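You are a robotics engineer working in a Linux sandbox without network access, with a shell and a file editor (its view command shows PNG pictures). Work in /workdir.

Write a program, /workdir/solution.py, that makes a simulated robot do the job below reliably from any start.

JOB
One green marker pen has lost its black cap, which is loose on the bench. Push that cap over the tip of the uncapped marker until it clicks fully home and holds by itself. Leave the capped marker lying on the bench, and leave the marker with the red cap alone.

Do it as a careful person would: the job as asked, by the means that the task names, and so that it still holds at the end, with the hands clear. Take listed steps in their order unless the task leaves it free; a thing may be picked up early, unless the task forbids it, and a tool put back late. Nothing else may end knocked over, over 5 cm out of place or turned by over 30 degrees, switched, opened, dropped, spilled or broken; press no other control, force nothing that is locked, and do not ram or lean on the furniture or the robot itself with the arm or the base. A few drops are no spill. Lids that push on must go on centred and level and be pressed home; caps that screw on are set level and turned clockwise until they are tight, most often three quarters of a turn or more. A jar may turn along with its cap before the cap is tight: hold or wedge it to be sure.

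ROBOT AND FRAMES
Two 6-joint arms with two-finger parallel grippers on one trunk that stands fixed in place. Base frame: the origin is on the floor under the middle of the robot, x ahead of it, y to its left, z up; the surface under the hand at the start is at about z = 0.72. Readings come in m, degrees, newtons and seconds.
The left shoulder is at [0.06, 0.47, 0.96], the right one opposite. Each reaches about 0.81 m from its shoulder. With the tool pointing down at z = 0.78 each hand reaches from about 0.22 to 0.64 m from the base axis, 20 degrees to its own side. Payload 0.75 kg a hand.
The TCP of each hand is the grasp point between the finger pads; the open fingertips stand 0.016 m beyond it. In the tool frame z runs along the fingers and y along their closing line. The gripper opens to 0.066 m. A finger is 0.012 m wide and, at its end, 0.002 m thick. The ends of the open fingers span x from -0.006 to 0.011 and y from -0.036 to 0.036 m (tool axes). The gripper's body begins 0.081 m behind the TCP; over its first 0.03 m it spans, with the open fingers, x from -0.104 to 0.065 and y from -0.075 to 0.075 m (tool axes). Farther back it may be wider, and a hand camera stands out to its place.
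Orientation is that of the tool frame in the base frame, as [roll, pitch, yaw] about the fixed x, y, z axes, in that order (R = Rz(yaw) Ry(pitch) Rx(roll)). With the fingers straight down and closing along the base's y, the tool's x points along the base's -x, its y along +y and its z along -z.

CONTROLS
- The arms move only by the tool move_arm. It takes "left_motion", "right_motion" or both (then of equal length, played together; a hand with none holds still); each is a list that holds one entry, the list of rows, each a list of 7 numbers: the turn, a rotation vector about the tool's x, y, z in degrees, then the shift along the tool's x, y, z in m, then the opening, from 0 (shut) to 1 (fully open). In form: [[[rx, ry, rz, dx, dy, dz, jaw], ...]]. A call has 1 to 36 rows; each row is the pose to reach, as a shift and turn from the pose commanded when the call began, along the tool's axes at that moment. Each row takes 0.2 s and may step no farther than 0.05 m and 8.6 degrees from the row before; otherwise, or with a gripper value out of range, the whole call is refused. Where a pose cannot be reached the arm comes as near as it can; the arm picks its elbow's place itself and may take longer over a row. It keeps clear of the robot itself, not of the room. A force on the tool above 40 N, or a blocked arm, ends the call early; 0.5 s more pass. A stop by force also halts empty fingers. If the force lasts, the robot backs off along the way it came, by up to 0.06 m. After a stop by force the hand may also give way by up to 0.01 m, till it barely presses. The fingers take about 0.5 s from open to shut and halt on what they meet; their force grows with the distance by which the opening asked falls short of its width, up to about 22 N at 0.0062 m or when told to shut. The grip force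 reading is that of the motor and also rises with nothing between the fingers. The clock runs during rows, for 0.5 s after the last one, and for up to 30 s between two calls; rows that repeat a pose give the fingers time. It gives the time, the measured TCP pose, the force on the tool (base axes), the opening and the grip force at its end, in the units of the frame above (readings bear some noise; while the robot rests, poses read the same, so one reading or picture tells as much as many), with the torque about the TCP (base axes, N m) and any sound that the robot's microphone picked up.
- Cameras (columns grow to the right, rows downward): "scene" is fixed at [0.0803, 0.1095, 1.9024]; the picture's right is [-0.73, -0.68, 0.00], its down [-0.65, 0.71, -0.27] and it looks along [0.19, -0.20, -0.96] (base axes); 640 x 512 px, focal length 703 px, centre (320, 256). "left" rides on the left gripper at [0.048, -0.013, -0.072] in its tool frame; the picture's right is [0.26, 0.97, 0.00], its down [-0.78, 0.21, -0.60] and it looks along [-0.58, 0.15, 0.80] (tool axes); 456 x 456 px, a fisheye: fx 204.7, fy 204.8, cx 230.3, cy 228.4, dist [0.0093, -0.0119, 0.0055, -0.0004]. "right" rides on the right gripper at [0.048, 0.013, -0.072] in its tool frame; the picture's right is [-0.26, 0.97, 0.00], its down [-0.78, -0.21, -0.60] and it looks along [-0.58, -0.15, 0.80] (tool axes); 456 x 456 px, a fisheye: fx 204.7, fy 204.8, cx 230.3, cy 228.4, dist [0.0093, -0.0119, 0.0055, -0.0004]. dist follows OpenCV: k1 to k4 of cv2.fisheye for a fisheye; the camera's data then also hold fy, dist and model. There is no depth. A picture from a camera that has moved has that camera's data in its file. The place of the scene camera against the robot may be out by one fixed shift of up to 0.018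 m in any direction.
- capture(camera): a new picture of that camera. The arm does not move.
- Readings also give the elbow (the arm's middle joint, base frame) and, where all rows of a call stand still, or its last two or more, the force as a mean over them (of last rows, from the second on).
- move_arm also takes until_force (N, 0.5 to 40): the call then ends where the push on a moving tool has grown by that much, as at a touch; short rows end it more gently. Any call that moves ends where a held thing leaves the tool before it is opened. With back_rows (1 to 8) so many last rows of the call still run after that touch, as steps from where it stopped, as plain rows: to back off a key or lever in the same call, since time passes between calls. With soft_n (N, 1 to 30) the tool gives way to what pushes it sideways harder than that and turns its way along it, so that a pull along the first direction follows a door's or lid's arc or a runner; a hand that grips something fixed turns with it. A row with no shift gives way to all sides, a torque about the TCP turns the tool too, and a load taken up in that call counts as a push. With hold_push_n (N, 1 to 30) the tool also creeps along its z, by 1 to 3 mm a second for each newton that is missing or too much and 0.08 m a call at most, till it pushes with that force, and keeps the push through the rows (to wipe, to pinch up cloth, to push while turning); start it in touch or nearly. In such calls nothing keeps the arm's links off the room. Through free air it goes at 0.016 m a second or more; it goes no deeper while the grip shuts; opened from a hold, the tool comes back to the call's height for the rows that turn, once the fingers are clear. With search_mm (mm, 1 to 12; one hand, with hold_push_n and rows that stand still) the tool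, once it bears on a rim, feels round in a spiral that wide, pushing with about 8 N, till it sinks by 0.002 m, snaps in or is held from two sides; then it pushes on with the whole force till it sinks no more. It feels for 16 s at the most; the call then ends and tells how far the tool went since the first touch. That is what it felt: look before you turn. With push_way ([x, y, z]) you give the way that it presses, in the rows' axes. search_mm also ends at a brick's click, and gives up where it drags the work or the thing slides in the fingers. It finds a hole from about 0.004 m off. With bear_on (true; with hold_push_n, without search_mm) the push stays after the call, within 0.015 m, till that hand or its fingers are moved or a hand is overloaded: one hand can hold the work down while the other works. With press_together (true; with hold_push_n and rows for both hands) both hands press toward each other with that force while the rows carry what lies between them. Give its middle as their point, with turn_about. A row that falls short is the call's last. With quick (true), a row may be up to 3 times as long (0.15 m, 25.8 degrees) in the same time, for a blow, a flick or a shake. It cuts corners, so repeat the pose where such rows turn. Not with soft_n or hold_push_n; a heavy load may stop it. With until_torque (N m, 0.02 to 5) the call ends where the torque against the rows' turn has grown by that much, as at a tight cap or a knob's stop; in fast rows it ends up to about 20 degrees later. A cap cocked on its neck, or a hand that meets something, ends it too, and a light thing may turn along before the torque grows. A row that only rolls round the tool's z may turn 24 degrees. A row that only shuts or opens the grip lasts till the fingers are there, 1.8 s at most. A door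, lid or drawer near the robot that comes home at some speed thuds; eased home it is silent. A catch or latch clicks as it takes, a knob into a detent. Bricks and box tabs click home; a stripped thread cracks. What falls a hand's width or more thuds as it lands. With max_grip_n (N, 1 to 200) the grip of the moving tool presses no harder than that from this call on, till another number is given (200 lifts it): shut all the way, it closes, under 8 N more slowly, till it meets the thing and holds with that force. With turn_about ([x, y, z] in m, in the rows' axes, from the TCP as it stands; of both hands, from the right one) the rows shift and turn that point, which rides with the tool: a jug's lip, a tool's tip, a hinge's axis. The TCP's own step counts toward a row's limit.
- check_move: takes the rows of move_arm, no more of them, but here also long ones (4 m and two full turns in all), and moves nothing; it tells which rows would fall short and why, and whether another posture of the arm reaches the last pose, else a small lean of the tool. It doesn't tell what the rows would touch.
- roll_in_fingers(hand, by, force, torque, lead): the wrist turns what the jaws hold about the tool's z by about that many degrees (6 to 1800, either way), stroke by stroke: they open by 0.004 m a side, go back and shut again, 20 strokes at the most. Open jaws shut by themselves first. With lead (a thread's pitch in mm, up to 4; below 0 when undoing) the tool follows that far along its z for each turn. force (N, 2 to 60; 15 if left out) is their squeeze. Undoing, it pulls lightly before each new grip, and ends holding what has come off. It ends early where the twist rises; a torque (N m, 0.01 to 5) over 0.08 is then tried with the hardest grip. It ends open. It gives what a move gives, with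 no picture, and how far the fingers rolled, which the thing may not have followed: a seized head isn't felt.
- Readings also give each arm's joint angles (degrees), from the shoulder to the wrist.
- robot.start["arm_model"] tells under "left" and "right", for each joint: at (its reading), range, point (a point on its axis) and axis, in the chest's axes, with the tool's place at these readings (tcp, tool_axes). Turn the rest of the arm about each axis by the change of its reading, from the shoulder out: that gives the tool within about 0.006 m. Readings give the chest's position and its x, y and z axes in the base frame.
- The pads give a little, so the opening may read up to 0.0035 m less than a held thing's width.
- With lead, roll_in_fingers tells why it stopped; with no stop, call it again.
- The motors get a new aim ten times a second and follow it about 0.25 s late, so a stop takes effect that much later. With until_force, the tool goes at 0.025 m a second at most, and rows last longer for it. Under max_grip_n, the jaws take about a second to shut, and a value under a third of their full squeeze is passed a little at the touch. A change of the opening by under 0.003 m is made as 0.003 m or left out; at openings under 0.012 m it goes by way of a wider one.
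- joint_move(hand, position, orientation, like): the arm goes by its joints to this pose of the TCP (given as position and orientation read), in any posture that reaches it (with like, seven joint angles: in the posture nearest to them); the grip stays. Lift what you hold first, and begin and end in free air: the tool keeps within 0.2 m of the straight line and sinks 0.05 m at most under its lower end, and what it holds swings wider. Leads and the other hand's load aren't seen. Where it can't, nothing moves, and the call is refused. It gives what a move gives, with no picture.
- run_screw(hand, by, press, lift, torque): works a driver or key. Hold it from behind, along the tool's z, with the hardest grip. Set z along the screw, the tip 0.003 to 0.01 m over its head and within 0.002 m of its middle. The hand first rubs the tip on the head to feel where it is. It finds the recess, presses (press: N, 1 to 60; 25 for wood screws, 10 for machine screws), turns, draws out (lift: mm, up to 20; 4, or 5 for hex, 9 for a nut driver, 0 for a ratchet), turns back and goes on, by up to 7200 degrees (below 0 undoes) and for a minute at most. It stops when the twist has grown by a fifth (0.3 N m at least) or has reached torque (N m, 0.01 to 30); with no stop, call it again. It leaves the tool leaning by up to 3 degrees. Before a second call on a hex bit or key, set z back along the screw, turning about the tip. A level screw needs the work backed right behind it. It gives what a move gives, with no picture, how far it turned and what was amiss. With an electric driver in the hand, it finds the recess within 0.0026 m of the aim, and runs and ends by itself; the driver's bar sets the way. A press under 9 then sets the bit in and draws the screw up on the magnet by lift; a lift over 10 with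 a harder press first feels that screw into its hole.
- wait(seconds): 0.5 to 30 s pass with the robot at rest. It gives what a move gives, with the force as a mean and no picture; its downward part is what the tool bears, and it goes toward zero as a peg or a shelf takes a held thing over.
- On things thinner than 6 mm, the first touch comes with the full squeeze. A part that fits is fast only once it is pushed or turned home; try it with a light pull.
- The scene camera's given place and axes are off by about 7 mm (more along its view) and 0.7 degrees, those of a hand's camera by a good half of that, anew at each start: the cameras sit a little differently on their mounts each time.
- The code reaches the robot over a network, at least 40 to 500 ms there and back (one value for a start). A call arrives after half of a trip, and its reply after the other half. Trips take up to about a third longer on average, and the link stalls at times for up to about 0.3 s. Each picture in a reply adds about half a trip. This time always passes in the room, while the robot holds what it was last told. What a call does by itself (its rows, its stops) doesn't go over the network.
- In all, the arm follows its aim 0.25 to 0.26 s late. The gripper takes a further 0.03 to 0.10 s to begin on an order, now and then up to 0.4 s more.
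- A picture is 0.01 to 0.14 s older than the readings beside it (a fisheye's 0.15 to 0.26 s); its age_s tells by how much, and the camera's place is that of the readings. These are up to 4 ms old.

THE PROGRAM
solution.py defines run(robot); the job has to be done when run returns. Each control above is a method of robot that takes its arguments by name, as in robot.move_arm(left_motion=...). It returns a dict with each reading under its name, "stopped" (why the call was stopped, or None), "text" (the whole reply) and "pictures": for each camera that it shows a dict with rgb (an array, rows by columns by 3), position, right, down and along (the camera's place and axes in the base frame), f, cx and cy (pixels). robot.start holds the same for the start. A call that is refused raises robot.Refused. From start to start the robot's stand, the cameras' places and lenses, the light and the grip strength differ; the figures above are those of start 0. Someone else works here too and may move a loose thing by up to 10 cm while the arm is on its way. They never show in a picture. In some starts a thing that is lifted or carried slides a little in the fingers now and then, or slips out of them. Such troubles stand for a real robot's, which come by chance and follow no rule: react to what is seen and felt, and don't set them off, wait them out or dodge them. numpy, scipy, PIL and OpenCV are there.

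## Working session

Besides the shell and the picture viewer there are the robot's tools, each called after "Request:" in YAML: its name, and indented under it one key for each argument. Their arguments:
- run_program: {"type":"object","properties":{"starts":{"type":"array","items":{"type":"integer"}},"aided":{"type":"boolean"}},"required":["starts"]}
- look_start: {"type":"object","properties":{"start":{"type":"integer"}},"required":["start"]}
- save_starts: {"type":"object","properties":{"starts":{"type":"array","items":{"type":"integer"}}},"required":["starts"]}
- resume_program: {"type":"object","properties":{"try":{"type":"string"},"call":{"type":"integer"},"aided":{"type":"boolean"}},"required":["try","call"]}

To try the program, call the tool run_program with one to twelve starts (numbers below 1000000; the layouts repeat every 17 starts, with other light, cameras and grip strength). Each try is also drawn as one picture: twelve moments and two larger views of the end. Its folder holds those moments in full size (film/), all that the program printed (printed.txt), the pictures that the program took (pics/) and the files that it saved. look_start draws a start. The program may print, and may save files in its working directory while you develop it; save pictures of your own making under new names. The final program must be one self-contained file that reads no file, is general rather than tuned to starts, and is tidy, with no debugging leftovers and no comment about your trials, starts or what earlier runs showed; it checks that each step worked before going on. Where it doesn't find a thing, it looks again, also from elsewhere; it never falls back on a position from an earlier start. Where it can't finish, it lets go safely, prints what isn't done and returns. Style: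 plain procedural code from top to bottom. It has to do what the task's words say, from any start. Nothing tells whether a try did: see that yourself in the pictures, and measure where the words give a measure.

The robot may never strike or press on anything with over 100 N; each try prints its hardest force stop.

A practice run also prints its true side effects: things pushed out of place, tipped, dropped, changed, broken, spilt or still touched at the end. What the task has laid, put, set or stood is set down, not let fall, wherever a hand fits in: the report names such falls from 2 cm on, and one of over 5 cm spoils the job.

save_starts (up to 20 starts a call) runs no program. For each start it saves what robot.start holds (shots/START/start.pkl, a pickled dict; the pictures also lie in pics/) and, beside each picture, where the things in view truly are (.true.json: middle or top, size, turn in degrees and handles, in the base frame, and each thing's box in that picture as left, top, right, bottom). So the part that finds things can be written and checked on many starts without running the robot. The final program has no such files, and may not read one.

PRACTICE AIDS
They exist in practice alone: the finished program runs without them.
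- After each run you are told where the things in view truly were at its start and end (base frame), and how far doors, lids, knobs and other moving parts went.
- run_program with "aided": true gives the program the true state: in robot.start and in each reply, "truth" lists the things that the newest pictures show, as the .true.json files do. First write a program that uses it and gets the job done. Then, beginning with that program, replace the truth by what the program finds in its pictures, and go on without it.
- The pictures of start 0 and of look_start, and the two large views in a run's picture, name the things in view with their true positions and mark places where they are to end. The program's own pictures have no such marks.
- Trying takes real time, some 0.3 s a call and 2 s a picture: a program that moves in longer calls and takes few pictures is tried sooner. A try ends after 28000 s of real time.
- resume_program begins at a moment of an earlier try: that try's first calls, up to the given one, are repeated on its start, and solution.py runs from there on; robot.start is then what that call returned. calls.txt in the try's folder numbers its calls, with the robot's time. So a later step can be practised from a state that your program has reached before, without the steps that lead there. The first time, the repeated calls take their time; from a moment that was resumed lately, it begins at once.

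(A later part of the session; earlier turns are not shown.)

```bash
cd /workdir && cat src/c_vision.py
```

```text
# ---------------------------------------------------------------- cameras

def make_camera(picture):
    left, _, right = np.linalg.svd(np.c_[picture['right'], picture['down'], picture['along']])
    return {'axes': left @ right, 'place': np.array(picture['position'], float),
            'focal': np.array([picture['f'], picture.get('fy', picture['f'])]),
            'centre': np.array([picture['cx'], picture['cy']]),
            'fisheye': picture['dist'] if picture.get('model') == 'fisheye' else None,
            'rgb': picture['rgb']}


def seen_from(pose, camera):
    """The same camera, described in the axes of a pose."""
    return dict(camera, axes=pose[:3, :3].T @ camera['axes'], place=apply(inv(pose), camera['place']))


def project(camera, points):
    local = (points - camera['place']) @ camera['axes']
    across, depth = local[..., :2], local[..., 2:]
    if camera['fisheye'] is None:
        return across / np.maximum(depth, 1e-3) * camera['focal'] + camera['centre']
    radius = np.linalg.norm(across, axis=-1, keepdims=True) + 1e-12
    angle = np.arctan2(radius, depth)
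    bent = angle * np.polyval([*camera['fisheye'][::-1], 1], angle ** 2)
    return across / radius * bent * camera['focal'] + camera['centre']


def in_view(camera, pixels):
    half = np.array(camera['rgb'].shape[1::-1]) / 2
    if camera['fisheye'] is None:
        return (np.abs(pixels - half) < half - 4).all(-1)
    return np.linalg.norm(pixels - half, axis=-1) < half[0] - 8


def sample(image, pixels):
    grid = np.asarray(pixels, np.float32).reshape(-1, pixels.shape[-2], 2)
    values = cv2.remap(image, grid, None, cv2.INTER_LINEAR)
    return values.reshape(pixels.shape[:-1] + image.shape[2:])


def tone(camera, part):
    """A grey picture in which the part stands out bright from the wood."""
    red, green, blue = cv2.split(cv2.GaussianBlur(camera['rgb'].astype(np.float32), (0, 0), 0.7))
    if part == 'marker':
        return green + 1.5 * (green - red)
    if part == 'cap':
        return -(red + 0.7 * (red - blue))
    return -(red + green + blue) / 3


def contrast(inner, outer):
    return (inner - outer) / (0.5 * (np.abs(inner) + np.abs(outer)) + 20)


def edge_contrast(image, pixels, normals, gap):
    return contrast(sample(image, pixels - gap * normals), sample(image, pixels + gap * normals))


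def find_edges(image, pixels, normals, span):
    """The falling edge nearest to each pixel along its normal, and a weight for its clearness."""
    steps = np.arange(-span - 1, span + 1.01, 0.25)
    values = sample(image, pixels[:, None] + steps[:, None] * normals[:, None])
    fall, steps, rows = values[:, :-8] - values[:, 8:], steps[4:-4], np.arange(len(pixels))
    peak = np.argmax(fall * np.exp(-0.5 * (steps / span) ** 2), 1).clip(2, len(steps) - 3)
    for _ in range(3):
        climb = np.argmax([fall[rows, peak + k] for k in (-1, 0, 1)], 0) - 1
        peak = (peak + climb).clip(2, len(steps) - 3)
    before, top, after = (fall[rows, peak + k] for k in (-2, 0, 2))
    fine = (0.25 * (before - after) / np.minimum(before - 2 * top + after, -1e-3)).clip(-0.25, 0.25)
    edges = pixels + (steps[peak] + fine)[:, None] * normals
    weights = ((edge_contrast(image, edges, normals, 1.5) - 0.04) / 0.16).clip(0, 1)
    return edges, weights * (top >= np.maximum(before, after))


def robust_step(slopes, errors, weights, scale, prior):
    """A least-squares step that discounts outliers; each unknown has a unit prior, now at prior."""
    step = np.zeros(len(prior))
    weighted = slopes.T * weights
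    for _ in range(6):
        step = -np.linalg.solve(weighted @ slopes + np.eye(len(prior)), weighted @ errors + prior)
        weighted = slopes.T * weights / (1 + ((errors + slopes @ step) / scale) ** 2)
    return step


def lens_offset(cameras, opening):
    """How far a hand camera sits from its given place, judged by the edges of the open fingers."""
    points, tangents = [], []
    for sign in (-1, 1):
        for corner, way, distances, sense in [
                ((0.0073, opening / 2 + 0.0024, 0.016), (0.2, 0.43, -1), range(2, 22, 2), 1),
                ((0.0073, opening / 2, 0.016), (-1, 0, 0), np.arange(1.5, 9), -1),
                ((-0.0023, opening / 2, 0.016), (-0.37, 0.103, -1), range(3, 30, 3), -1)]:
            corner, way = np.multiply([corner, way], [1, sign, 1])
            points += [corner + 1e-3 * distance * way for distance in distances]
            tangents += [way * sense * sign] * len(distances)
    camera, points = cameras[0], np.array(points)
    image = np.min([tone(each, 'finger') for each in cameras], 0)
    along = project(camera, points + 1e-4 * np.array(tangents)) - project(camera, points)
    normals = unit(np.c_[along[:, 1], -along[:, 0]])
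    offsets = 1e-3 * np.mgrid[-11:12, -11:12, -14:15:2].reshape(3, -1).T
    scores = edge_contrast(image, project(camera, points - offsets[:, None]), normals, 2.5)
    offset = offsets[np.argmax(scores.clip(-0.2, 0.5).mean(1))]
    for span in (4, 3, 2, 2):
        pixels = project(camera, points - offset)
        edges, weights = find_edges(image, pixels, normals, span)
        slopes = [((project(camera, points - offset - 1e-5 * axis) - pixels) * normals).sum(1) * 3e3
                  for axis in np.eye(3)]
        errors = ((pixels - edges) * normals).sum(1)
        offset = offset + 0.03 * robust_step(np.transpose(slopes), errors, weights, 0.3 * span, np.zeros(3))
    return offset


# ---------------------------------------------------------------- fitting outlines

def contour(part, eye):
    """Points where lines of sight from the eye graze the part, and the surface normals there."""
    steps = np.diff(PROFILE[part], axis=0)
    slants = np.arctan2(-steps[:, 1], steps[:, 0])
    distance = max(np.hypot(eye[0], eye[1]), 1e-6)
    found = []
    for i, ((z, radius), (length, widening)) in enumerate(zip(PROFILE[part], steps)):
        if length > 0.001:
            count = int(np.ceil(length / 0.0025))
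            for share in (np.arange(count) + 0.5) / count:
                at, wide = z + share * length, radius + share * widening
                cosine = (wide + (at - eye[2]) * np.tan(slants[i])) / distance
                if abs(cosine) < 1:
                    found += [(at, wide, sign * np.arccos(cosine), slants[i]) for sign in (-1, 1)]
        if i and slants[i] > slants[i - 1]:
            for angle in np.linspace(-np.pi, np.pi, int(radius * 3000), endpoint=False):
                slant = np.arctan((distance * np.cos(angle) - radius) / (z - eye[2] + 1e-9))
                if slants[i - 1] < slant < slants[i]:
                    found.append((z, radius, angle, slant))
    z, radius, angle, slant = np.reshape(found, (-1, 4)).T
    angle = angle + np.arctan2(eye[1], eye[0])
    radial = np.c_[np.cos(angle), np.sin(angle)]
    return np.c_[radial * radius[:, None], z], np.c_[radial * np.cos(slant)[:, None], np.sin(slant)]


def in_part(part, points):
    z, radius = PROFILE[part].T
    radius = np.interp(points[..., 2], z + 1e-9 * np.arange(len(z)), radius, left=-1, right=-1)
    return np.hypot(points[..., 0], points[..., 1]) < radius


def in_fingers(opening, points):
    back = 0.016 - points[..., 2]
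    out = np.abs(points[..., 1]) - opening / 2
    return ((back > -0.002) & (back < 0.1) & (np.abs(points[..., 0] - 0.0025) < 0.0068 + 0.37 * back)
            & (out > 0.1 * back - 0.002) & (out < 0.0044 + 0.5 * back))


def outline(camera, part, poses, hands):
    """The visible outline of one of the parts: its points, their pixels and outward normals."""
    pose = poses[part]
    eye = apply(inv(pose), camera['place'])
    points, normals = contour(part, eye)
    sight = points + 0.001 * normals - eye
    depth, sight = np.linalg.norm(sight, axis=1, keepdims=True), unit(sight)
    beyond = np.arange(-0.08, 0.08, 0.0015)
    probes = apply(pose, eye + (depth + beyond)[..., None] * sight[:, None])
    hidden = np.zeros(probes.shape[:2], bool)
    for name, other in poses.items():
        hidden |= in_part(name, apply(inv(other), probes)) & ((beyond < 0.003) | (name == part))
    for tool, opening in hands:
        # The black cap has no edge against a black finger behind it either.
        hidden |= (in_fingers(opening, apply(inv(tool), probes)) & (depth + beyond > 0.02)
                   & ((beyond < 0.003) | (part == 'cap')))
    pixels = project(camera, apply(pose, points))
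    along = project(camera, apply(pose, points + 1e-4 * np.cross(normals, sight))) - pixels
    outward = project(camera, apply(pose, points + 1e-4 * normals)) - pixels
    across = unit(np.c_[along[:, 1], -along[:, 0]])
    across *= np.sign((outward * across).sum(1, keepdims=True))
    shown = ~hidden.any(1) & in_view(camera, pixels)
    return points[shown], pixels[shown], across[shown]


def match_outline(view, image, span, coarse):
    """Pair outline points with edges: shifted all together if coarse, else one by one."""
    points, pixels, normals = outline(*view)
    if len(points) < 4:
        return points[:0], pixels[:0], normals[:0], np.zeros(0)
    if not coarse:
        edges, weights = find_edges(image, pixels, normals, span)
        return points, edges, normals, weights
    shifts = np.mgrid[-1:1:41j, -1:1:41j].reshape(2, -1).T
    scores = edge_contrast(image, pixels + span * shifts[:, None], normals, 2).clip(-0.15, 0.3).mean(1)
    best = shifts[np.argmax(scores - 0.03 * (shifts ** 2).sum(1))]
    return points, pixels + span * best, normals, np.full(len(points), 0.3)


def fit(views_at, spread, spans):
    """Find the unknowns x for which the outlines of views_at(x) lie on edges.

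    A view is (camera, part, poses of the parts, hands); spread is how well each unknown is known
    beforehand, and spans how many pixels each view may be off. Gives x and, for each view, the
    share of its outline that matched.
    """
    x = np.zeros(len(spread))
    images = [tone(*view[:2]) for view in views_at(x)]
    for span in (None, 5, 3, 2, 2, 2):
        matches = [match_outline(view, image, span or wide, span is None)
                   for view, image, wide in zip(views_at(x), images, spans)]
        errors = misfit(views_at(x), matches)
        slopes = np.transpose([(misfit(views_at(x + 1e-3 * axis), matches) - errors) * 1e3
                               for axis in np.diag(spread)])
        weights = np.concatenate([match[3] for match in matches])
        step = robust_step(slopes, errors, weights, 0.3 * span if span else 10, x / spread)
        x = x + step * spread
    matched = weights * np.exp(-0.5 * ((errors + slopes @ step) / 0.7) ** 2)
    ends = np.cumsum([len(match[0]) for match in matches])[:-1]
    return x, [each.sum() / max(len(each), 20) for each in np.split(matched, ends)]


def misfit(views, matches):
    return np.concatenate([((project(camera, apply(poses[part], points)) - edges) * normals).sum(1)
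                           for (camera, part, poses, _), (points, edges, normals, _) in zip(views, matches)])


def parts_of(thing, pose):
    return {'marker': pose, 'cap': pose @ FLIP} if thing == 'capped' else {thing: pose}


def locate(camera, thing, guess, hands, doubt=0.012, spread=(0.01, 0.01, 0.01, 0.08, 0.08)):
    """Refine the pose of the marker, the cap or the capped marker in one picture, and score it."""
    def views_at(x):
        poses = parts_of(thing, nudged(guess, x))
        return [(camera, part, poses, hands) for part in poses]

    span = doubt * camera['focal'][0] / np.linalg.norm(guess[:3, 3] - camera['place'])
    x, shares = fit(views_at, np.array(spread), [span, span])
    return nudged(guess, x), np.mean(shares) - 0.01 * np.sum((x / spread) ** 2)


# ---------------------------------------------------------------- searching the bench

def streaks(camera, part):
    """The likeliest places, with directions, of a bar of the part's tone and size on the bench."""
    angles, size = np.arange(0, 180, 10), 0.002
    across, along = size * np.mgrid[-250:250, -250:250]
    image, scores, grids = tone(camera, part), [], []
    for angle in angles:
        grid = ([0.38, 0, BENCH + 0.012] + along[..., None] * heading(angle)
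                + across[..., None] * heading(angle + 90))
        grids.append(grid[..., :2])
    flat = project(camera, np.dstack([grids[0], np.full(along.shape, BENCH + 0.012)]))
    top = np.where(in_view(camera, flat), sample(image, flat), image.max())
    found = []
    for angle, grid in zip(angles, grids):
        turned = sample(top, (grid - grids[0][0, 0]) / size)
        patch = cv2.blur(turned, (7, 7))
        for length in {'marker': [50], 'cap': [9, 19, 29]}[part]:
            bar = cv2.blur(turned, (length, 7))
            around = [np.roll(bar, step, 0) for step in (-11, 11)]
            around += [np.roll(patch, step * (length // 2 + 10), 1) for step in (-1, 1)]
            score = contrast(bar, np.max(around, 0))
            score[(np.abs(grid - [0.38, 0]) > [0.2, 0.42]).any(-1)] = 0
            peaks = (score > 0.12) & (score == cv2.dilate(score, np.ones((15, 15))))
            found += [(value, point, angle) for value, point in zip(score[peaks], grid[peaks])]
    best = []
    for _, point, angle in sorted(found, key=lambda each: -each[0]):
        if all(np.linalg.norm(point - other[:2]) > 0.04 for other, _ in best):
            best.append((np.r_[point, BENCH + 0.012], heading(angle)))
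    return best[:3]


def guesses(camera, thing):
    """The ways in which the thing could rest on the bench so as to explain this picture."""
    poses = []
    for middle, way in streaks(camera, 'cap' if thing == 'cap' else 'marker'):
        ahead = {'marker': 0.037, 'capped': 0.046, 'cap': 0.024}[thing]
        poses += [frame(middle + sign * ahead * way - 0.002 * UP, sign * way, UP) for sign in (-1, 1)]
        if thing == 'cap':
            sight = camera['place'] - middle
            poses.append(frame(middle + sight * 0.012 / sight[2] - 0.024 * UP, -UP, way))
    return poses


def has_colours(camera, thing, pose):
    """Whether the thing stands out in its own tone from end to end, as a red cap would not."""
    for part, z in SPOTS[thing]:
        middle = apply(parts_of(thing, pose)[part], z * UP)
        across = unit(np.cross(pose[:3, 2], middle - camera['place']))
        pixels = project(camera, middle + np.outer([-0.004, 0, 0.004, -0.018, 0.018], across))
        values = sample(tone(camera, part), pixels)
        if not in_view(camera, pixels).all() or contrast(values[:3].max(), values[3:].mean()) < 0.15:
            return False
    return True


def survey(cameras, thing, hands):
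    """Poses of the thing on the bench, best first; of the cameras, the last is trusted most."""
    results = []
    for guess in [pose for camera in cameras for pose in guesses(camera, thing)]:
        total, best = 0, None
        for camera in cameras:
            pose, score = locate(camera, thing, guess, hands, 0.025)
            coloured = has_colours(camera, thing, pose)
            total += max(score, 0) * (1 if coloured else 0.5)
            if coloured and score > GOOD_FIT:
                best = pose
        if best is not None:
            results.append((total, best))
    return sorted(results, key=lambda each: -each[0])
```

```bash
cd /workdir && cat src/d_task.py
```

```text
# ---------------------------------------------------------------- looking

def look(rig, name):
    camera = make_camera(rig['robot'].capture(camera=name)['pictures'][name])
    if name in SIDES:
        camera['place'] += rig[name]['pose'][:3, :3] @ rig[name]['lens']
    return camera


def hands_of(rig):
    return [(rig[side]['pose'], rig[side]['opening']) for side in SIDES]


def lookout(side, x=0.33, y=0.24):
    return frame([x, OUTWARD[side] * y, BENCH + 0.18], -UP, heading(180))


def calibrate(rig, side):
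    """Find where the hand's camera really sits, from its open fingers before two backgrounds."""
    arm = rig[side]
    camera = seen_from(arm['pose'], look(rig, side))
    first = dict(camera, rgb=rig['robot'].start['pictures'][side]['rgb'])
    arm['lens'] = arm['lens'] + lens_offset([camera, first], arm['opening'])


def find(rig, side, thing):
    """The pose of a thing on the bench, looked for from here and then from other places."""
    for spot in (None, (0.33, 0.24), (0.33, 0.04), (0.45, 0.18), (0.33, 0.36)):
        if spot:
            reach(rig, side, lookout(side, *spot), tries=1)
        found = survey([look(rig, 'scene'), look(rig, side)], thing, hands_of(rig))
        if found:
            return found[0][1]
    raise Trouble(f'the {thing} is nowhere to be seen')


def check_grip(rig, side, thing):
    """Measure how the thing sits between the fingers, since it may have slid."""
    arm = rig[side]
    camera = seen_from(arm['pose'], look(rig, side))
    fits = [locate(camera, thing, nudged(arm['grip'], [0, 0, slide, 0, tilt]), [(ORIGIN, arm['opening'])],
                   0.004, (0.005, 0.001, 0.006, 0.015, 0.12))
            for slide in (0, -0.012, 0.012) for tilt in (0, -0.25, 0.25)]
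    grip, score = max(fits, key=lambda each: each[1])
    if fits[0][1] > score - 0.03:
        grip, score = fits[0]
    if score > GOOD_FIT:
        arm['grip'] = grip


# ---------------------------------------------------------------- taking and laying down

def grip_of(angle, depth, ahead):
    """A part's pose in the tool: its axis leans by angle toward the camera and crosses the
    fingers at depth, and its origin lies ahead of that point."""
    way = np.array([np.sin(np.radians(angle)), 0, np.cos(np.radians(angle))])
    return frame([0.0025, 0, depth] + ahead * way, way, -UP)


def stands(place):
    return place[2, 2] < -0.7


def can_reach(arm, tool, margin):
    return all(posture(arm, shifted(tool, height * UP), margin) is not None for height in (0, 0.08))


def plan_grip(rig, side, place):
    """A grip that the arm can reach, and the way in the room that the part's x then points."""
    if stands(place):
        choices = [(grip_of(25, 0.016, 0.022), heading(angle)) for angle in (-90, -135, 180, -45)]
    else:
        angles, ahead = ((70, 82, -110), 0.032) if side == 'left' else ((62, -115), 0.025)
        choices = [(grip_of(angle, 0.009, ahead), UP) for angle in angles]
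    for grip, top in choices:
        if can_reach(rig[side], frame(place[:3, 3], place[:3, 2], top) @ inv(grip), 6):
            return grip, top
    raise Trouble(f'the {PART[side]} lies out of reach')


def hover(rig, side, thing):
    """Go over the thing till a look from there agrees on where and how it rests."""
    place = find(rig, side, thing)
    for _ in range(4):
        grip, top = plan_grip(rig, side, place)
        reach(rig, side, shifted(frame(place[:3, 3], place[:3, 2], top) @ inv(grip), 0.08 * UP), tries=1)
        expected, place = place, find(rig, side, thing)
        if apart(expected, place)[0] < 0.04 and expected[:3, 2] @ place[:3, 2] > 0.9:
            return place, grip, top
    raise Trouble(f'the {PART[side]} is not where it seemed to be')


def take(rig, side, thing):
    """Take the thing off the bench, steering by the hand's camera, and lift it a little."""
    arm = rig[side]
    place, grip, top = hover(rig, side, thing)
    arm['jaw'] = 1.0 if stands(place) else 0.7
    for height in (0.04, 0.014, 0, 0, 0):
        tool = frame(place[:3, 3], place[:3, 2], top) @ inv(grip)
        reach(rig, side, shifted(tool, height * UP), pace=0.008, within=0.002)
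        level = frame(place[:3, 3], -UP if stands(place) else place[:3, 2] * [1, 1, 0], top)
        place, score = locate(look(rig, side), thing, level, hands_of(rig))
        if score < GOOD_FIT:
            raise Trouble(f'the {PART[side]} is no longer under the hand')
        error = np.abs(apply(inv(arm['pose'] @ grip), place[:3, 3]))
        if (error < [0.0025, 0.0018, 0.003]).all():
            break
    if error.max() > 0.006:
        raise Trouble(f'the {PART[side]} is not between the fingers')
    set_jaw(rig, side, 0.0)
    if not 0.015 < arm['opening'] < 0.028:
        raise Trouble(f'the fingers missed the {PART[side]}')
    arm['grip'] = grip
    check_grip(rig, side, thing)
    arm['taken'] = arm['pose'] @ arm['grip']
    if arm['home'] is None:
        arm['home'] = arm['taken']
    reach(rig, side, shifted(arm['pose'], 0.025 * UP), pace=0.008, tries=1)


def lay(rig, side, thing, place):
    """Set the held thing down at this pose, or as near as the arm gets, let go and rise."""
    arm = rig[side]
    for _ in range(12):
        if can_reach(arm, place @ inv(arm['grip']), 2):
            break
        place = shifted(place, 0.012 * unit((arm['points'][0] - place[:3, 3]) * [0.3, 1, 0]))
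    for height, pace in ((0.022, 0.015), (0.008, 0.004), (-0.003, 0.002)):
        reach(rig, side, shifted(place, height * UP) @ inv(arm['grip']), pace, tries=1)
        if height > 0:
            check_grip(rig, side, thing)
    arm['grip'] = None
    set_jaw(rig, side, 0.65)
    reach(rig, side, shifted(arm['pose'], 0.07 * UP), pace=0.008, tries=1)


def fetch(rig, side, thing):
    """Get the thing into the fingers with its front end pointing away from the hand."""
    arm = rig[side]
    if arm['grip'] is None:
        take(rig, side, thing)
    if arm['grip'][0, 2] < -0.5:
        # It could only be taken back to front, so it is first laid where the wrist turns freely.
        spot = [0.33, 0.22 * OUTWARD[side], arm['taken'][2, 3]]
        lay(rig, side, thing, frame(spot, heading(90 * OUTWARD[side]), UP))
        take(rig, side, thing)


# ---------------------------------------------------------------- joining

def meeting(rig):
    """Where the marker is held for capping: low in front of the robot, nib toward the right hand."""
    grip = rig['right']['grip']
    way = heading(-62) + 0.27 * UP if grip is None or grip[2, 2] > 0.7 else heading(-48) + 0.05 * UP
    return nudged(frame([0.335, 0, BENCH + 0.059], way, UP), [0, 0, 0, 0, 0, -0.7])


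def facing(marker, gap):
    """The cap's pose in line with the marker, its mouth this far from the shoulder."""
    return nudged(marker, [0, 0, gap, 0, 0, np.pi / 2]) @ FLIP


def make_room(rig):
    """Part the hands and bring each to its own side, an empty one open and raised."""
    if rig['mated']:
        if rig['right']['grip'] is None or rig['latched']:
            rig['right']['grip'] = None
            set_jaw(rig, 'right', 1.0)
        reach(rig, 'right', shifted(rig['right']['pose'], 0.06 * rig['axis']), pace=0.006, tries=1)
        rig['mated'] = False
    for side in ('right', 'left'):
        arm = rig[side]
        if arm['grip'] is None:
            set_jaw(rig, side, max(arm['jaw'], 0.65))
            if arm['pose'][2, 3] < BENCH + 0.08:
                reach(rig, side, shifted(arm['pose'], 0.06 * UP), pace=0.01, tries=1)
            arm['jaw'] = 1.0
            if apart(arm['pose'], lookout(side))[0] > 0.03:
                reach(rig, side, lookout(side), tries=1)
        elif not rig['latched'] and arm['grip'][0, 2] > -0.5:
            park(rig, side)


def park(rig, side):
    pose = meeting(rig) if side == 'left' else facing(meeting(rig), 0)
    reach(rig, side, shifted(pose, [0, 0.2 * OUTWARD[side], 0]) @ inv(rig[side]['grip']), tries=1)


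def fit_pair(rig, cameras, link, spans):
    """Fit the parts in the hand cameras, from link, a guess at the right tool's pose in the left.

    spans names the (hand, part) views to use. Gives both grips, the link and each view's share.
    """
    left, right = rig['left'], rig['right']

    def poses_at(x):
        moved = nudged(link @ right['grip'], x[10:]) @ inv(right['grip'])
        return nudged(left['grip'], x[:5]), nudged(right['grip'], x[5:10]), moved

    def views_at(x):
        marker, cap, moved = poses_at(x)
        poses = {'marker': marker, 'cap': moved @ cap}
        hands = [(ORIGIN, left['opening']), (moved, right['opening'])]
        placed = {'left': cameras['left'], 'right': seen_from(inv(moved), cameras['right'])}
        return [(placed[side], part, poses, hands) for side, part in spans]

    spread = np.array([0.002, 0.001, 0.002, 0.015, 0.05] * 2 + [0.008] * 3 + [0.07] * 3)
    x, shares = fit(views_at, spread, spans.values())
    return *poses_at(x), shares


def measure_pair(rig, bias):
    """Measure both grips and the pose bias by which the readings misplace one hand against the other.

    Gives the new bias and the cap's offset from the marker's shoulder.
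    """
    cameras = {side: seen_from(rig[side]['pose'], look(rig, side)) for side in SIDES}
    read = inv(rig['left']['pose']) @ rig['right']['pose']
    spans = {('left', 'marker'): 6, ('right', 'cap'): 6, ('right', 'marker'): 10, ('left', 'cap'): 10}
    fits = [fit_pair(rig, cameras, read @ bias, spans)]
    if min(fits[0][3]) < 0.6:
        pivot, rough = rig['left']['grip'], []
        for tilts in 0.18 * np.mgrid[-1:2, -1:2].reshape(2, -1).T:
            link = nudged(pivot, [0, 0, 0, *tilts]) @ inv(pivot) @ read @ bias
            rough.append(fit_pair(rig, cameras, link, {('right', 'marker'): 60}))
        rough.sort(key=lambda each: -each[3][0])
        fits += [fit_pair(rig, cameras, each[2], spans) for each in rough[:3]]
    marker, cap, link, shares = max(fits, key=lambda each: 2 * each[3][2] + each[3][3])
    if min(shares[0], max(shares[2:])) < 0.45:
        raise Trouble('the marker and the cap cannot be made out together')
    rig['left']['grip'], rig['right']['grip'] = marker, cap
    return inv(read) @ link, inv(facing(marker, 0) @ FLIP) @ link @ cap @ FLIP


def bring_cap(rig, bias, gap, tries):
    left, right = rig['left'], rig['right']
    goal = left['pose'] @ facing(left['grip'], gap) @ inv(right['grip']) @ inv(bias)
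    reach(rig, 'right', goal, pace=0.004, within=0.0012, tries=tries)


def cap_depth(rig):
    """How far the cap's mouth is from the shoulder by the readings, apart from their bias."""
    return (inv(rig['left']['pose'] @ rig['left']['grip']) @ rig['right']['pose'] @ rig['right']['grip'])[2, 3]


def push(rig, force, rows):
    """Press the cap onto the marker with this force, or pull at it if the force is negative."""
    way = -np.sign(force) * rig['axis'] @ rig['right']['pose'][:3, :3]
    rig['right']['lag'] = np.zeros(6)
    play(rig, 'right', [ORIGIN] * rows, hold_push_n=abs(force), push_way=way.tolist())


def line_up(rig):
    """Hold the cap in front of the nib and slide it on, steering by both hand cameras."""
    for side, gap in (('left', None), ('right', 0.06)):
        for _ in range(2):
            pose = meeting(rig) if gap is None else facing(meeting(rig), gap)
            reach(rig, side, pose @ inv(rig[side]['grip']))
            before = rig[side]['grip']
            check_grip(rig, side, PART[side])
            if apart(before, rig[side]['grip'])[1] < 6:
                break
    rig['mated'], rig['axis'] = True, meeting(rig)[:3, 2]
    bias, offset = measure_pair(rig, ORIGIN)
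    for gap, allowed in ((0.042, 0.004), (0.034, 0.002), (0.024, 0.002), (0.015, 0.002)):
        for _ in range(4):
            bring_cap(rig, bias, gap, 2)
            bias, offset = measure_pair(rig, bias)
            if np.hypot(*offset[:2, 3]) < allowed and np.hypot(*offset[:2, 2]) < 0.06:
                break
        else:
            raise Trouble('the cap does not line up with the marker')
        rig['axis'] = (rig['left']['pose'] @ rig['left']['grip'])[:3, 2]
    if offset[2, 3] > 0.021:
        raise Trouble('the cap does not go over the tip')
    for gap in (0.007, 0.0):
        bring_cap(rig, bias, gap, 1)


def press_home(rig):
    """Press till the cap snaps in, then make sure that it holds against a light pull."""
    for force in (14, 20):
        push(rig, force, 10)
        if 'snap' in rig['heard']:
            break
    depth = cap_depth(rig)
    push(rig, -6, 4)
    if cap_depth(rig) - depth > 0.003 or 'pop' in rig['heard']:
        raise Trouble('the cap does not hold')
    rig['latched'] = True


# ---------------------------------------------------------------- the job

def cap_marker(rig):
    fetch(rig, 'right', 'cap')
    park(rig, 'right')
    fetch(rig, 'left', 'marker')
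    rig['heard'] = ''
    line_up(rig)
    press_home(rig)
    make_room(rig)


def put_back(rig):
    """Lay the capped marker where it came from, and see that it lies there with its cap on."""
    arm = rig['left']
    if arm['grip'] is None:
        place = find(rig, 'left', 'capped')
        if apart(place, arm['home'])[0] < 0.04 and place[:3, 2] @ arm['home'][:3, 2] > 0.93:
            return
    fetch(rig, 'left', 'capped')
    lay(rig, 'left', 'capped', arm['home'])
    find(rig, 'left', 'capped')


def let_go(rig):
    """Set down whatever is still held and bring the hands clear."""
    things = {'right': 'cap', 'left': 'capped' if rig['latched'] else 'marker'}
    for _ in range(3):
        try:
            make_room(rig)
            for side, thing in things.items():
                if rig[side]['grip'] is not None:
                    lay(rig, side, thing, rig[side]['taken'])
                    make_room(rig)
            return
        except Trouble as trouble:
            print(f'While letting go: {trouble}.')


def run(robot):
    rig = {'robot': robot, 'heard': '', 'calibrated': False, 'mated': False, 'latched': False}
    rig.update({side: make_arm(robot.start, side) for side in SIDES})
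    take_readings(rig, robot.start)
    for _ in range(ATTEMPTS):
        try:
            make_room(rig)
            if not rig['calibrated']:
                for side in SIDES:
                    calibrate(rig, side)
                rig['calibrated'] = True
            if not rig['latched']:
                cap_marker(rig)
            put_back(rig)
            make_room(rig)
            print('The cap is on and the marker lies on the bench.')
            return
        except Trouble as trouble:
            print(f'Trouble: {trouble}.')
    let_go(rig)
    print('Not done: ' + ('the capped marker was not seen back in its place.' if rig['latched']
                          else 'the cap is not on the marker.'))
```

```bash
cd /workdir && ls runs | tail -30; ls runs/015* | head -40; for d in runs/015*; do echo == $d; ls $d | head; done | head -60
```

```text
002_start2
003_start2
004_start1
005_start1
006_start1
007_start1
008_start1
009_start1
010_start1
011_start1
012_start1
013_start3
014_start0
014_start4
014_start5
014_start6
014_start7
014_start8
015_start1
015_start10
015_start11
015_start12
015_start13
015_start14
015_start15
015_start2
015_start7
015_start9
runs/015_start1:
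calls.txt
film
film.png
log.pkl
pics
printed.txt
solution.py
trace.txt

runs/015_start10:
calls.txt
film
film.png
log.pkl
pics
printed.txt
solution.py
trace.txt

runs/015_start11:
calls.txt
film
film.png
log.pkl
pics
printed.txt
solution.py
trace.txt

runs/015_start12:
calls.txt
film
film.png
log.pkl
pics
printed.txt
solution.py
trace.txt

== runs/015_start1
calls.txt
film
film.png
log.pkl
pics
printed.txt
solution.py
trace.txt
== runs/015_start10
calls.txt
film
film.png
log.pkl
pics
printed.txt
solution.py
trace.txt
== runs/015_start11
calls.txt
film
film.png
log.pkl
pics
printed.txt
solution.py
trace.txt
== runs/015_start12
calls.txt
film
film.png
log.pkl
pics
printed.txt
solution.py
trace.txt
== runs/015_start13
calls.txt
film
film.png
log.pkl
pics
printed.txt
solution.py
trace.txt
== runs/015_start14
calls.txt
film
film.png
log.pkl
pics
printed.txt
solution.py
trace.txt
== runs/015_start15
calls.txt
film
film.png
log.pkl
pics
```

```bash
cd /workdir && cat runs/015_start1/trace.txt | cut -c1-200; echo; for d in runs/015*; do echo == $d; grep -E "snap|push|pop|thud|click" $d/trace.txt | cut -c1-200; done
```

```text
  4.3 #3 calibrate [-1.0, -4.1, 0.5]
  4.3 #4 calibrate [7.4, -0.6, -7.3]
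  4.3 #6 survey cap [(1.44, [0.348, -0.099, 0.722], [0.1, 0.0, -1.0])]
 14.7 #9 survey cap [(1.49, [0.351, -0.089, 0.716], [0.1, -0.0, -1.0]), (0.79, [0.342, -0.135, 0.723], [0.1, 0.0, -1.0])]
 27.8 #17 check_grip cap ang 27 at [11.5, -0.4, 38.6] 0.89
 30.5 #18 take right [0.347, -0.084, 0.715] [0.054, -0.022, -0.998]
 36.7 #21 survey marker [(1.72, [0.368, 0.194, 0.727], [0.2, 1.0, 0.1]), (1.3, [0.356, 0.126, 0.726], [-0.2, -1.0, 0.0])]
 44.9 #24 survey marker [(1.05, [0.369, 0.192, 0.731], [0.2, 1.0, 0.0]), (0.69, [0.358, 0.125, 0.731], [-0.2, -1.0, 0.1])]
 57.6 #33 check_grip marker ang 70 at [33.4, 0.6, 19.9] 0.81
 60.3 #34 take left [0.37, 0.19, 0.733] [0.169, 0.984, 0.047]
 71.5 #37 check_grip marker ang 70 at [33.8, 0.0, 21.0] 0.87
 76.1 #40 check_grip cap ang 32 at [10.0, -0.3, 40.1] 0.86
 76.1 #42 measure_pair off [-5.0, -7.3, 63.5] [-1.5, 5.5] sh [0.88, 0.87, 0.85, 0.78, 13.0] | ang 70 at [33.7, 0.1, 20.3] | ang 31 at [10.1, -0.8, 40.2]
 81.6 #45 measure_pair off [-0.7, -0.6, 42.2] [2.1, -0.7] sh [0.89, 0.81, 0.83, 0.81, 1.0] | ang 70 at [33.5, -0.3, 20.8] | ang 29 at [9.2, 0.4, 39.5]
 84.7 #48 measure_pair off [-0.8, -0.5, 33.3] [0.2, 0.1] sh [0.9, 0.84, 0.86, 0.78, 1.0] | ang 70 at [33.5, -0.1, 20.9] | ang 28 at [10.1, 0.5, 39.8]
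 87.7 #51 measure_pair off [-1.7, 0.9, 23.5] [0.4, 0.0] sh [0.91, 0.87, 0.85, 0.76, 1.0] | ang 70 at [33.5, 0.2, 21.2] | ang 28 at [9.2, 0.1, 39.4]
 91.9 #55 measure_pair off [-0.0, 0.6, 14.3] [-0.7, -0.2] sh [0.9, 0.86, 0.88, 0.74, 1.0] | ang 70 at [33.8, 0.3, 21.1] | ang 28 at [9.8, 0.1, 39.2]
 99.4 #58 ['heard: snap']
 99.4 #58 push 14 depth -4.1
101.1 #59 push -6 depth -4.4
121.6 #65 check_grip capped ang 67 at [32.5, 1.0, 24.5] 0.68
124.2 #67 check_grip capped ang 65 at [33.5, 1.2, 25.9] 0.65
132.8 #70 lay capped
132.8 #72 survey capped [(0.77, [0.373, 0.191, 0.731], [0.2, 1.0, -0.0])]
141.8 >>> The cap is on and the marker lies on the bench.

== runs/015_start1
 99.4 #58 ['heard: snap']
 99.4 #58 push 14 depth -4.1
101.1 #59 push -6 depth -4.4
== runs/015_start10
102.6 #70 ['heard: snap']
102.6 #70 push 14 depth 11.3
104.3 #71 push -6 depth 10.9
== runs/015_start11
 90.7 #63 ['heard: snap']
 90.7 #63 push 14 depth -22.0
 92.2 #64 push -6 depth -22.7
== runs/015_start12
 77.0 #62 ['heard: snap']
 77.0 #62 push 14 depth -12.5
 78.4 #63 push -6 depth -12.9
== runs/015_start13
 78.9 #61 ['heard: snap']
 78.9 #61 push 14 depth -7.6
 80.3 #62 push -6 depth -7.9
== runs/015_start14
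 92.8 #62 ['heard: snap']
 92.8 #62 push 14 depth 11.5
 94.4 #63 push -6 depth 11.0
== runs/015_start15
 86.0 #62 ['heard: snap']
 86.0 #62 push 14 depth -2.0
 87.5 #63 push -6 depth -1.7
== runs/015_start2
 87.2 #69 ['heard: snap']
 87.2 #69 push 14 depth -4.3
 88.6 #70 push -6 depth -4.6
== runs/015_start7
 91.7 #65 ['heard: snap']
 91.7 #65 push 14 depth -13.2
 93.2 #66 push -6 depth -13.7
== runs/015_start9
 78.2 #64 ['heard: snap']
 78.2 #64 push 14 depth -12.3
 79.6 #65 push -6 depth -12.5
```

View /workdir/runs/015_start12/film.png

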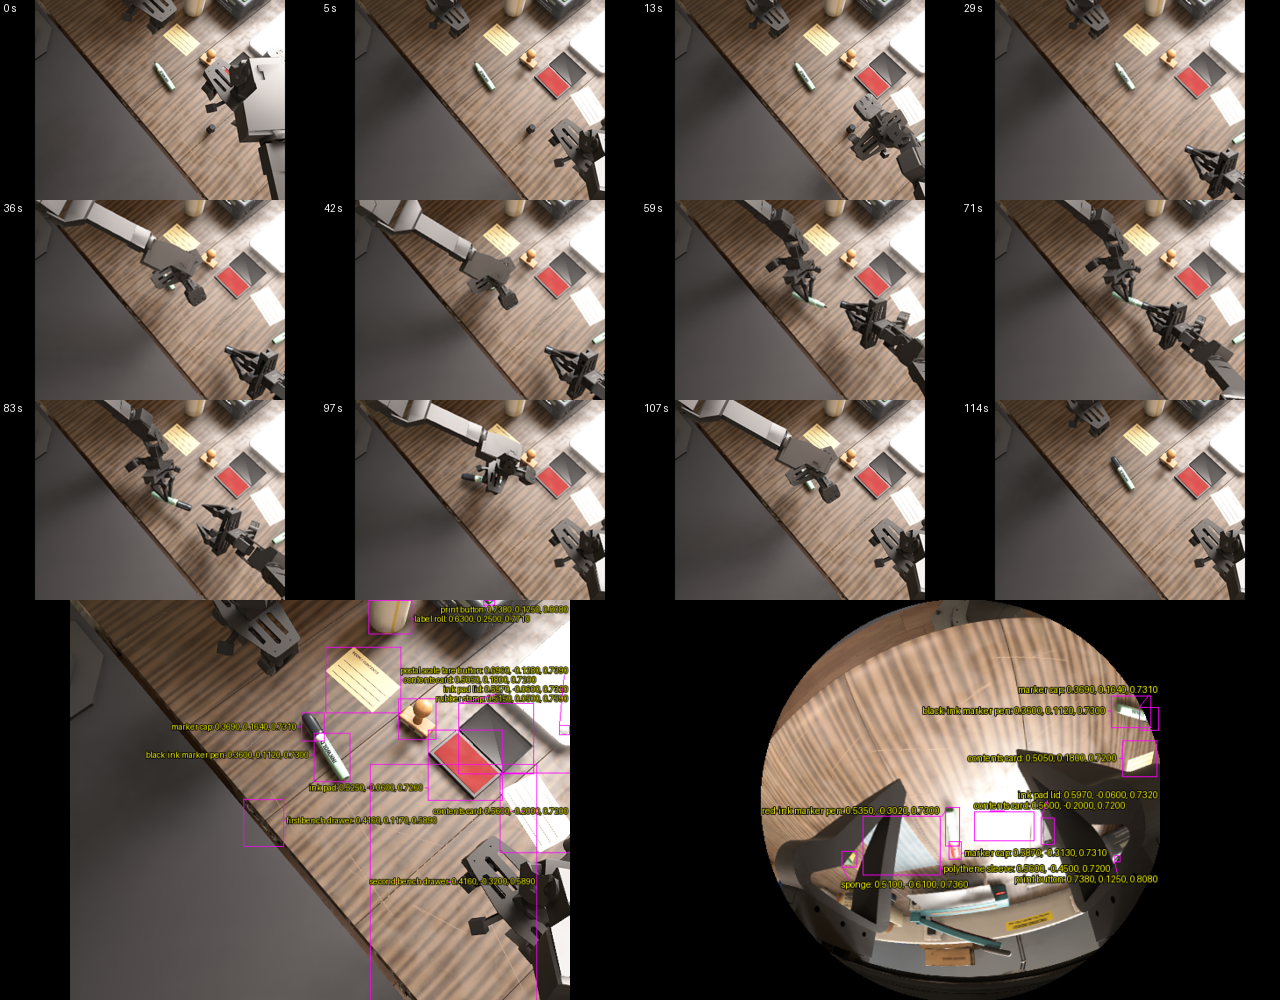

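```bash
cd /workdir && for d in runs/015* runs/014*; do echo == $d; grep -E "survey cap|take|check_grip" $d/trace.txt | sed -E 's/^ *[0-9.]+ #[0-9]+ //; s/check_grip //; s/survey cap \[\(([0-9.]+), (\[[^]]*\]).*/S \2/; s/take (right|left) (\[[^]]*\]).*/T \2/; s/ang //; s/ at//' | tr '\n' ';' | cut -c1-520; echo; done
```

```text
== runs/015_start1
S [0.348, -0.099, 0.722];S [0.351, -0.089, 0.716];cap 27 [11.5, -0.4, 38.6] 0.89;T [0.347, -0.084, 0.715];marker 70 [33.4, 0.6, 19.9] 0.81;T [0.37, 0.19, 0.733];marker 70 [33.8, 0.0, 21.0] 0.87;cap 32 [10.0, -0.3, 40.1] 0.86;capped 67 [32.5, 1.0, 24.5] 0.68;capped 65 [33.5, 1.2, 25.9] 0.65;survey capped [(0.77, [0.373, 0.191, 0.731], [0.2, 1.0, -0.0])];

== runs/015_start10
S [0.352, -0.078, 0.735];S [0.35, -0.077, 0.727];cap 27 [13.1, -0.8, 36.0] 0.76;T [0.356, -0.08, 0.725];marker 70 [32.5, 0.7, 19.5] 0.79;T [0.361, 0.185, 0.727];marker 71 [31.7, -0.7, 19.9] 0.88;cap 31 [13.0, 0.1, 40.9] 0.84;capped 70 [32.4, 0.5, 20.9] 0.68;capped 69 [32.3, 0.2, 22.0] 0.69;survey capped [(1.03, [0.363, 0.182, 0.725], [0.1, 1.0, -0.0])];

== runs/015_start11
S [0.344, -0.13, 0.735];S [0.357, -0.131, 0.723];cap 26 [10.0, -0.6, 35.9] 0.76;T [0.35, -0.129, 0.719];marker 70 [33.1, -0.6, 20.3] 0.73;T [0.355, 0.151, 0.729];marker 71 [31.7, -0.2, 22.0] 0.82;cap 30 [11.5, -0.4, 40.8] 0.84;capped 68 [33.6, -0.2, 23.9] 0.71;capped 67 [34.0, -0.6, 24.8] 0.66;survey capped [(0.64, [0.354, 0.147, 0.726], [0.1, 1.0, -0.1])];

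== runs/015_start12
S [0.343, -0.144, 0.733];S [0.347, -0.134, 0.724];cap 31 [7.9, -0.7, 36.1] 0.85;T [0.348, -0.129, 0.72];marker 69 [33.9, 1.6, 21.4] 0.64;T [0.361, 0.143, 0.734];marker 67 [34.0, 0.5, 23.3] 0.76;cap 29 [6.1, 0.3, 37.1] 0.75;capped 70 [31.1, 1.5, 22.0] 0.51;capped 70 [31.1, 1.5, 22.0] 0.45;survey capped [(0.6, [0.356, 0.141, 0.731], [0.2, 1.0, 0.0])];

== runs/015_start13
S [0.345, -0.129, 0.735];S [0.351, -0.131, 0.725];cap 29 [12.4, 1.7, 37.1] 0.73;T [0.347, -0.131, 0.72];marker 70 [32.6, 0.9, 19.0] 0.73;T [0.362, 0.139, 0.73];marker 70 [33.4, 1.2, 20.2] 0.87;cap 29 [10.4, 1.0, 38.9] 0.85;capped 70 [33.6, 1.3, 19.6] 0.49;capped 67 [35.8, 1.2, 20.4] 0.53;survey capped [(0.78, [0.366, 0.134, 0.728], [0.1, 1.0, -0.1])];

== runs/015_start14
S [0.338, -0.124, 0.74];S [0.357, -0.129, 0.731];cap 28 [12.0, -0.8, 36.3] 0.83;T [0.359, -0.133, 0.725];marker 70 [31.8, -0.6, 19.2] 0.79;T [0.36, 0.147, 0.733];marker 70 [31.2, -1.0, 19.8] 0.92;cap 31 [13.2, -0.2, 39.2] 0.85;capped 71 [33.0, -1.2, 17.6] 0.51;capped 71 [33.0, -1.2, 17.6] 0.50;survey capped [(0.83, [0.363, 0.144, 0.73], [0.1, 1.0, -0.0])];

== runs/015_start15
S [0.337, -0.143, 0.733];S [0.348, -0.135, 0.725];cap 28 [10.9, 1.3, 39.0] 0.66;T [0.345, -0.128, 0.72];marker 70 [33.7, -0.5, 20.3] 0.80;T [0.365, 0.136, 0.73];marker 70 [34.1, 0.3, 21.3] 0.86;cap 32 [10.4, -0.3, 40.5] 0.79;capped 69 [34.0, -1.0, 21.6] 0.64;capped 68 [35.5, -0.8, 22.2] 0.67;survey capped [(0.79, [0.367, 0.134, 0.728], [0.2, 1.0, -0.0])];

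== runs/015_start2
S [0.343, -0.14, 0.732];S [0.349, -0.13, 0.724];cap 31 [11.7, 0.4, 36.9] 0.84;T [0.348, -0.127, 0.721];marker 69 [32.6, -1.5, 22.0] 0.69;T [0.354, 0.143, 0.73];marker 69 [32.0, -0.5, 22.3] 0.80;cap 31 [13.3, -1.4, 37.3] 0.83;capped 69 [33.3, -1.9, 21.6] 0.56;capped 69 [33.3, -1.9, 21.6] 0.49;survey capped [(0.7, [0.355, 0.142, 0.727], [0.1, 1.0, -0.1])];

== runs/015_start7
S [0.341, -0.102, 0.73];S [0.344, -0.086, 0.722];cap 26 [9.2, -0.0, 36.4] 0.71;T [0.347, -0.08, 0.721];marker 69 [32.4, -0.4, 21.6] 0.78;T [0.358, 0.196, 0.731];marker 69 [32.0, -0.6, 21.5] 0.87;cap 31 [9.0, -0.0, 39.8] 0.87;capped 67 [33.5, -0.4, 23.4] 0.72;capped 66 [33.9, -0.4, 24.4] 0.70;survey capped [(0.8, [0.36, 0.195, 0.729], [0.0, 1.0, -0.1])];

== runs/015_start9
S [0.351, -0.185, 0.739];S [0.351, -0.185, 0.721];cap 31 [10.2, -0.1, 35.9] 0.81;T [0.344, -0.182, 0.718];marker 72 [32.0, 0.6, 17.7] 0.69;T [0.361, 0.093, 0.73];marker 69 [34.0, 0.2, 20.7] 0.80;cap 30 [8.3, 0.5, 36.8] 0.84;capped 70 [31.7, 0.6, 20.3] 0.64;capped 69 [32.1, 1.0, 21.0] 0.59;survey capped [(0.77, [0.359, 0.094, 0.726], [0.1, 1.0, -0.1])];

== runs/014_start0
S [0.344, -0.172, 0.743];S [0.353, -0.177, 0.729];cap 31 [10.2, 0.6, 36.3] 0.84;T [0.354, -0.179, 0.723];marker 83 [35.0, -0.4, 12.1] 0.81;T [0.359, 0.081, 0.729];marker 82 [34.5, 0.5, 12.8] 0.85;cap 32 [11.6, -0.0, 36.7] 0.88;capped 82 [35.1, -0.8, 13.4] 0.75;capped 82 [34.8, -1.1, 13.2] 0.70;survey capped [(0.77, [0.364, 0.079, 0.729], [0.2, 1.0, 0.0])];

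== runs/014_start4
S [0.346, -0.083, 0.729];S [0.35, -0.08, 0.724];cap 34 [11.9, -0.1, 36.1] 0.87;T [0.351, -0.082, 0.722];marker 70 [31.5, 1.2, 19.3] 0.69;T [0.362, 0.186, 0.728];marker 71 [31.3, 0.4, 20.3] 0.85;cap 33 [10.7, 0.6, 37.3] 0.86;capped 64 [28.0, 1.2, 26.1] 0.50;capped 62 [30.7, 1.3, 30.3] 0.58;survey capped [(0.68, [0.362, 0.18, 0.724], [0.2, 1.0, -0.1])];

== runs/014_start5
S [0.351, -0.136, 0.735];S [0.349, -0.131, 0.724];cap 28 [8.3, -1.4, 35.7] 0.76;T [0.354, -0.131, 0.722];marker 70 [32.6, 1.0, 19.6] 0.80;T [0.364, 0.139, 0.73];marker 69 [32.2, 0.7, 20.3] 0.82;cap 29 [7.8, 0.3, 37.3] 0.85;capped 68 [33.6, 0.2, 21.7] 0.65;capped 68 [33.2, 0.4, 22.1] 0.61;survey capped [(0.81, [0.361, 0.136, 0.727], [0.2, 1.0, -0.1])];

== runs/014_start6
S [0.347, -0.167, 0.742];S [0.358, -0.179, 0.728];cap 27 [10.9, -0.7, 35.8] 0.91;T [0.356, -0.185, 0.722];marker 81 [33.4, -0.1, 12.4] 0.87;T [0.359, 0.087, 0.728];marker 81 [32.8, -0.3, 12.9] 0.91;cap 30 [11.7, -0.3, 37.5] 0.87;marker 81 [33.1, 0.4, 13.0] 0.92;cap 32 [12.9, -0.1, 37.2] 0.88;capped 81 [33.8, -0.1, 13.2] 0.70;capped 81 [33.8, -0.1, 13.5] 0.66;survey capped [(0.9, [0.359, 0.084, 0.727], [0.0, 1.0, -0.0])];

== runs/014_start7
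S [0.341, -0.102, 0.728];S [0.345, -0.086, 0.722];cap 27 [11.5, -0.3, 37.0] 0.70;T [0.347, -0.08, 0.722];marker 70 [33.6, -0.1, 21.3] 0.76;T [0.359, 0.197, 0.732];marker 70 [33.7, -0.1, 21.6] 0.85;cap 32 [11.6, -0.2, 42.0] 0.90;marker 69 [32.7, 0.5, 21.9] 0.85;cap 33 [12.3, -0.2, 40.7] 0.92;marker 69 [32.7, 0.1, 21.6] 0.86;cap 34 [12.2, -0.6, 41.9] 0.89;marker 69 [32.8, -0.1, 22.1] 0.86;cap 34 [11.5, -0.7, 42.0] 0.88;marker 69 [32.6, 0.1, 22.3] 0.86;cap 34 [11.3, 0.1, 41.9] 0.84;marker 69 [32.6, -0.3, 22.0] 0.87;ca

== runs/014_start8
S [0.342, -0.133, 0.739];S [0.35, -0.131, 0.729];cap 29 [10.1, 0.4, 36.5] 0.82;T [0.352, -0.13, 0.723];marker 70 [32.3, -0.4, 20.2] 0.81;T [0.371, 0.138, 0.735];marker 73 [29.9, 0.5, 21.6] 0.84;cap 31 [11.2, -0.1, 38.2] 0.87;capped 70 [29.9, -0.2, 24.5] 0.72;capped 69 [30.4, -0.2, 24.7] 0.73;survey capped [(1.16, [0.377, 0.139, 0.734], [0.2, 1.0, 0.0])];
```

```bash
cd /workdir && cat dev/v.py; tail -12 runs/015_start12/trace.txt | cut -c1-200; tail -20 runs/015_start12/calls.txt | cut -c1-120
```

```text
import pickle,json,time,sys
exec(open('/workdir/src/a_head.py').read()); exec(open('/workdir/src/c_vision.py').read())
np.set_printoptions(suppress=True,linewidth=200,precision=3)
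def pose_of(r,h):
    T=np.eye(4); T[:3,:3]=Rotation.from_euler('xyz',r[h+'_orientation'],degrees=True).as_matrix(); T[:3,3]=r[h+'_position']; return T
def save(n,im): cv2.imwrite('/workdir/view/'+n,np.ascontiguousarray(im[...,::-1]))
exec(open('/workdir/src/b_arms.py').read()); exec(open('/workdir/src/d_task.py').read())
import re,ast
def load(run):
    """calls: list index = call number -> (name, kw, reply, readings)"""
    L=pickle.load(open(f'/workdir/runs/{run}/log.pkl','rb')); out=[]; last=None; lens=None
    for name,kw,r in L:
        if name=='note':
            if kw=='set_up': lens=np.array(ast.literal_eval(r))*1e-3
            if kw=='calibrate': lens=[*(lens or []),np.array(ast.literal_eval(r))*1e-3]
            continue
        if 'left_position' in r: last=r
        out.append((name,kw,r,last))
    return out,lens
class Fake:
    def __init__(s,calls,n): s.calls=calls; s.n=n
    def capture(s,camera):
        for k in list(range(s.n,min(s.n+3,len(s.calls))))+list(range(s.n,0,-1)):
            if camera in s.calls[k][2].get('pictures',{}): return s.calls[k][2]
def rig_at(run,n,gl=None,gr=None):
    calls,lens=load(run); rig={'robot':Fake(calls,n),'heard':''}; rig.update({s:make_arm(calls[0][2],s) for s in SIDES}); take_readings(rig,calls[n][3])
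    for s,l,g in zip(SIDES,lens,(gl,gr)):
        rig[s]['lens']=l
        if g is not None:
            a=np.radians(g[0]); rig[s]['grip']=frame(np.array(g[1:])*1e-3,[np.sin(a),0,np.cos(a)],-UP)
    return rig
def draw(views,sc=2,crop=None):
    ims={}
    for v in views:
        k=id(v[0]['rgb']); im=ims.setdefault(k,cv2.resize(v[0]['rgb'],None,fx=sc,fy=sc,interpolation=cv2.INTER_CUBIC))
        for p in outline(*v)[1]: cv2.circle(im,tuple(map(int,(p+0.5)*sc)),1,(255,0,0) if v[1]=='marker' else (0,160,255),-1)
    return [im if crop is None else im[crop[1]*sc:crop[3]*sc,crop[0]*sc:crop[2]*sc] for im in ims.values()]
_fit=fit; LAST={}
def fit(*a,**k):
    out=_fit(*a,**k); LAST.update(x=out[0],sh=out[1],before=a[0](0*out[0]),after=a[0](out[0])); return out
 65.4 #48 measure_pair off [-0.3, 1.4, 41.5] [-0.4, 0.1] sh [0.81, 0.8, 0.76, 0.81, 1.0] | ang 67 at [33.9, 1.0, 23.5] | ang 28 at [6.2, 0.9, 36.0]
 67.8 #52 measure_pair off [-1.4, 1.0, 33.5] [-0.2, 0.1] sh [0.76, 0.76, 0.76, 0.75, 1.0] | ang 66 at [34.0, 0.9, 24.7] | ang 28 at [6.1, 0.7, 36.6]
 69.3 #55 measure_pair off [1.2, -0.3, 24.3] [-0.2, -0.0] sh [0.8, 0.81, 0.77, 0.84, 1.0] | ang 66 at [34.7, 0.6, 24.2] | ang 28 at [6.5, 0.2, 36.4]
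 71.7 #59 measure_pair off [0.1, 0.9, 13.4] [-0.0, -0.0] sh [0.8, 0.8, 0.81, 0.73, 1.0] | ang 66 at [35.5, 0.8, 24.2] | ang 29 at [6.8, -0.0, 36.4]
 77.0 #62 ['heard: snap']
 77.0 #62 push 14 depth -12.5
 78.4 #63 push -6 depth -12.9
 99.6 #70 check_grip capped ang 70 at [31.1, 1.5, 22.0] 0.51
101.2 #72 check_grip capped ang 70 at [31.1, 1.5, 22.0] 0.45
107.3 #75 lay capped
107.3 #77 survey capped [(0.6, [0.356, 0.141, 0.731], [0.2, 1.0, 0.0])]
114.2 >>> The cap is on and the marker lies on the bench.
59 71.9 s capture
60 73.2 s move_arm
61 74.3 s move_arm
62 77.0 s move_arm
63 78.4 s move_arm
64 80.0 s move_arm
65 82.6 s move_arm
66 84.6 s move_arm
67 88.9 s move_arm
68 96.8 s move_arm
69 99.6 s move_arm
70 99.7 s capture
71 101.2 s move_arm
72 101.3 s capture
73 103.4 s move_arm
74 104.8 s move_arm
75 107.3 s move_arm
76 107.3 s capture
77 107.5 s capture
78 114.2 s move_arm
```

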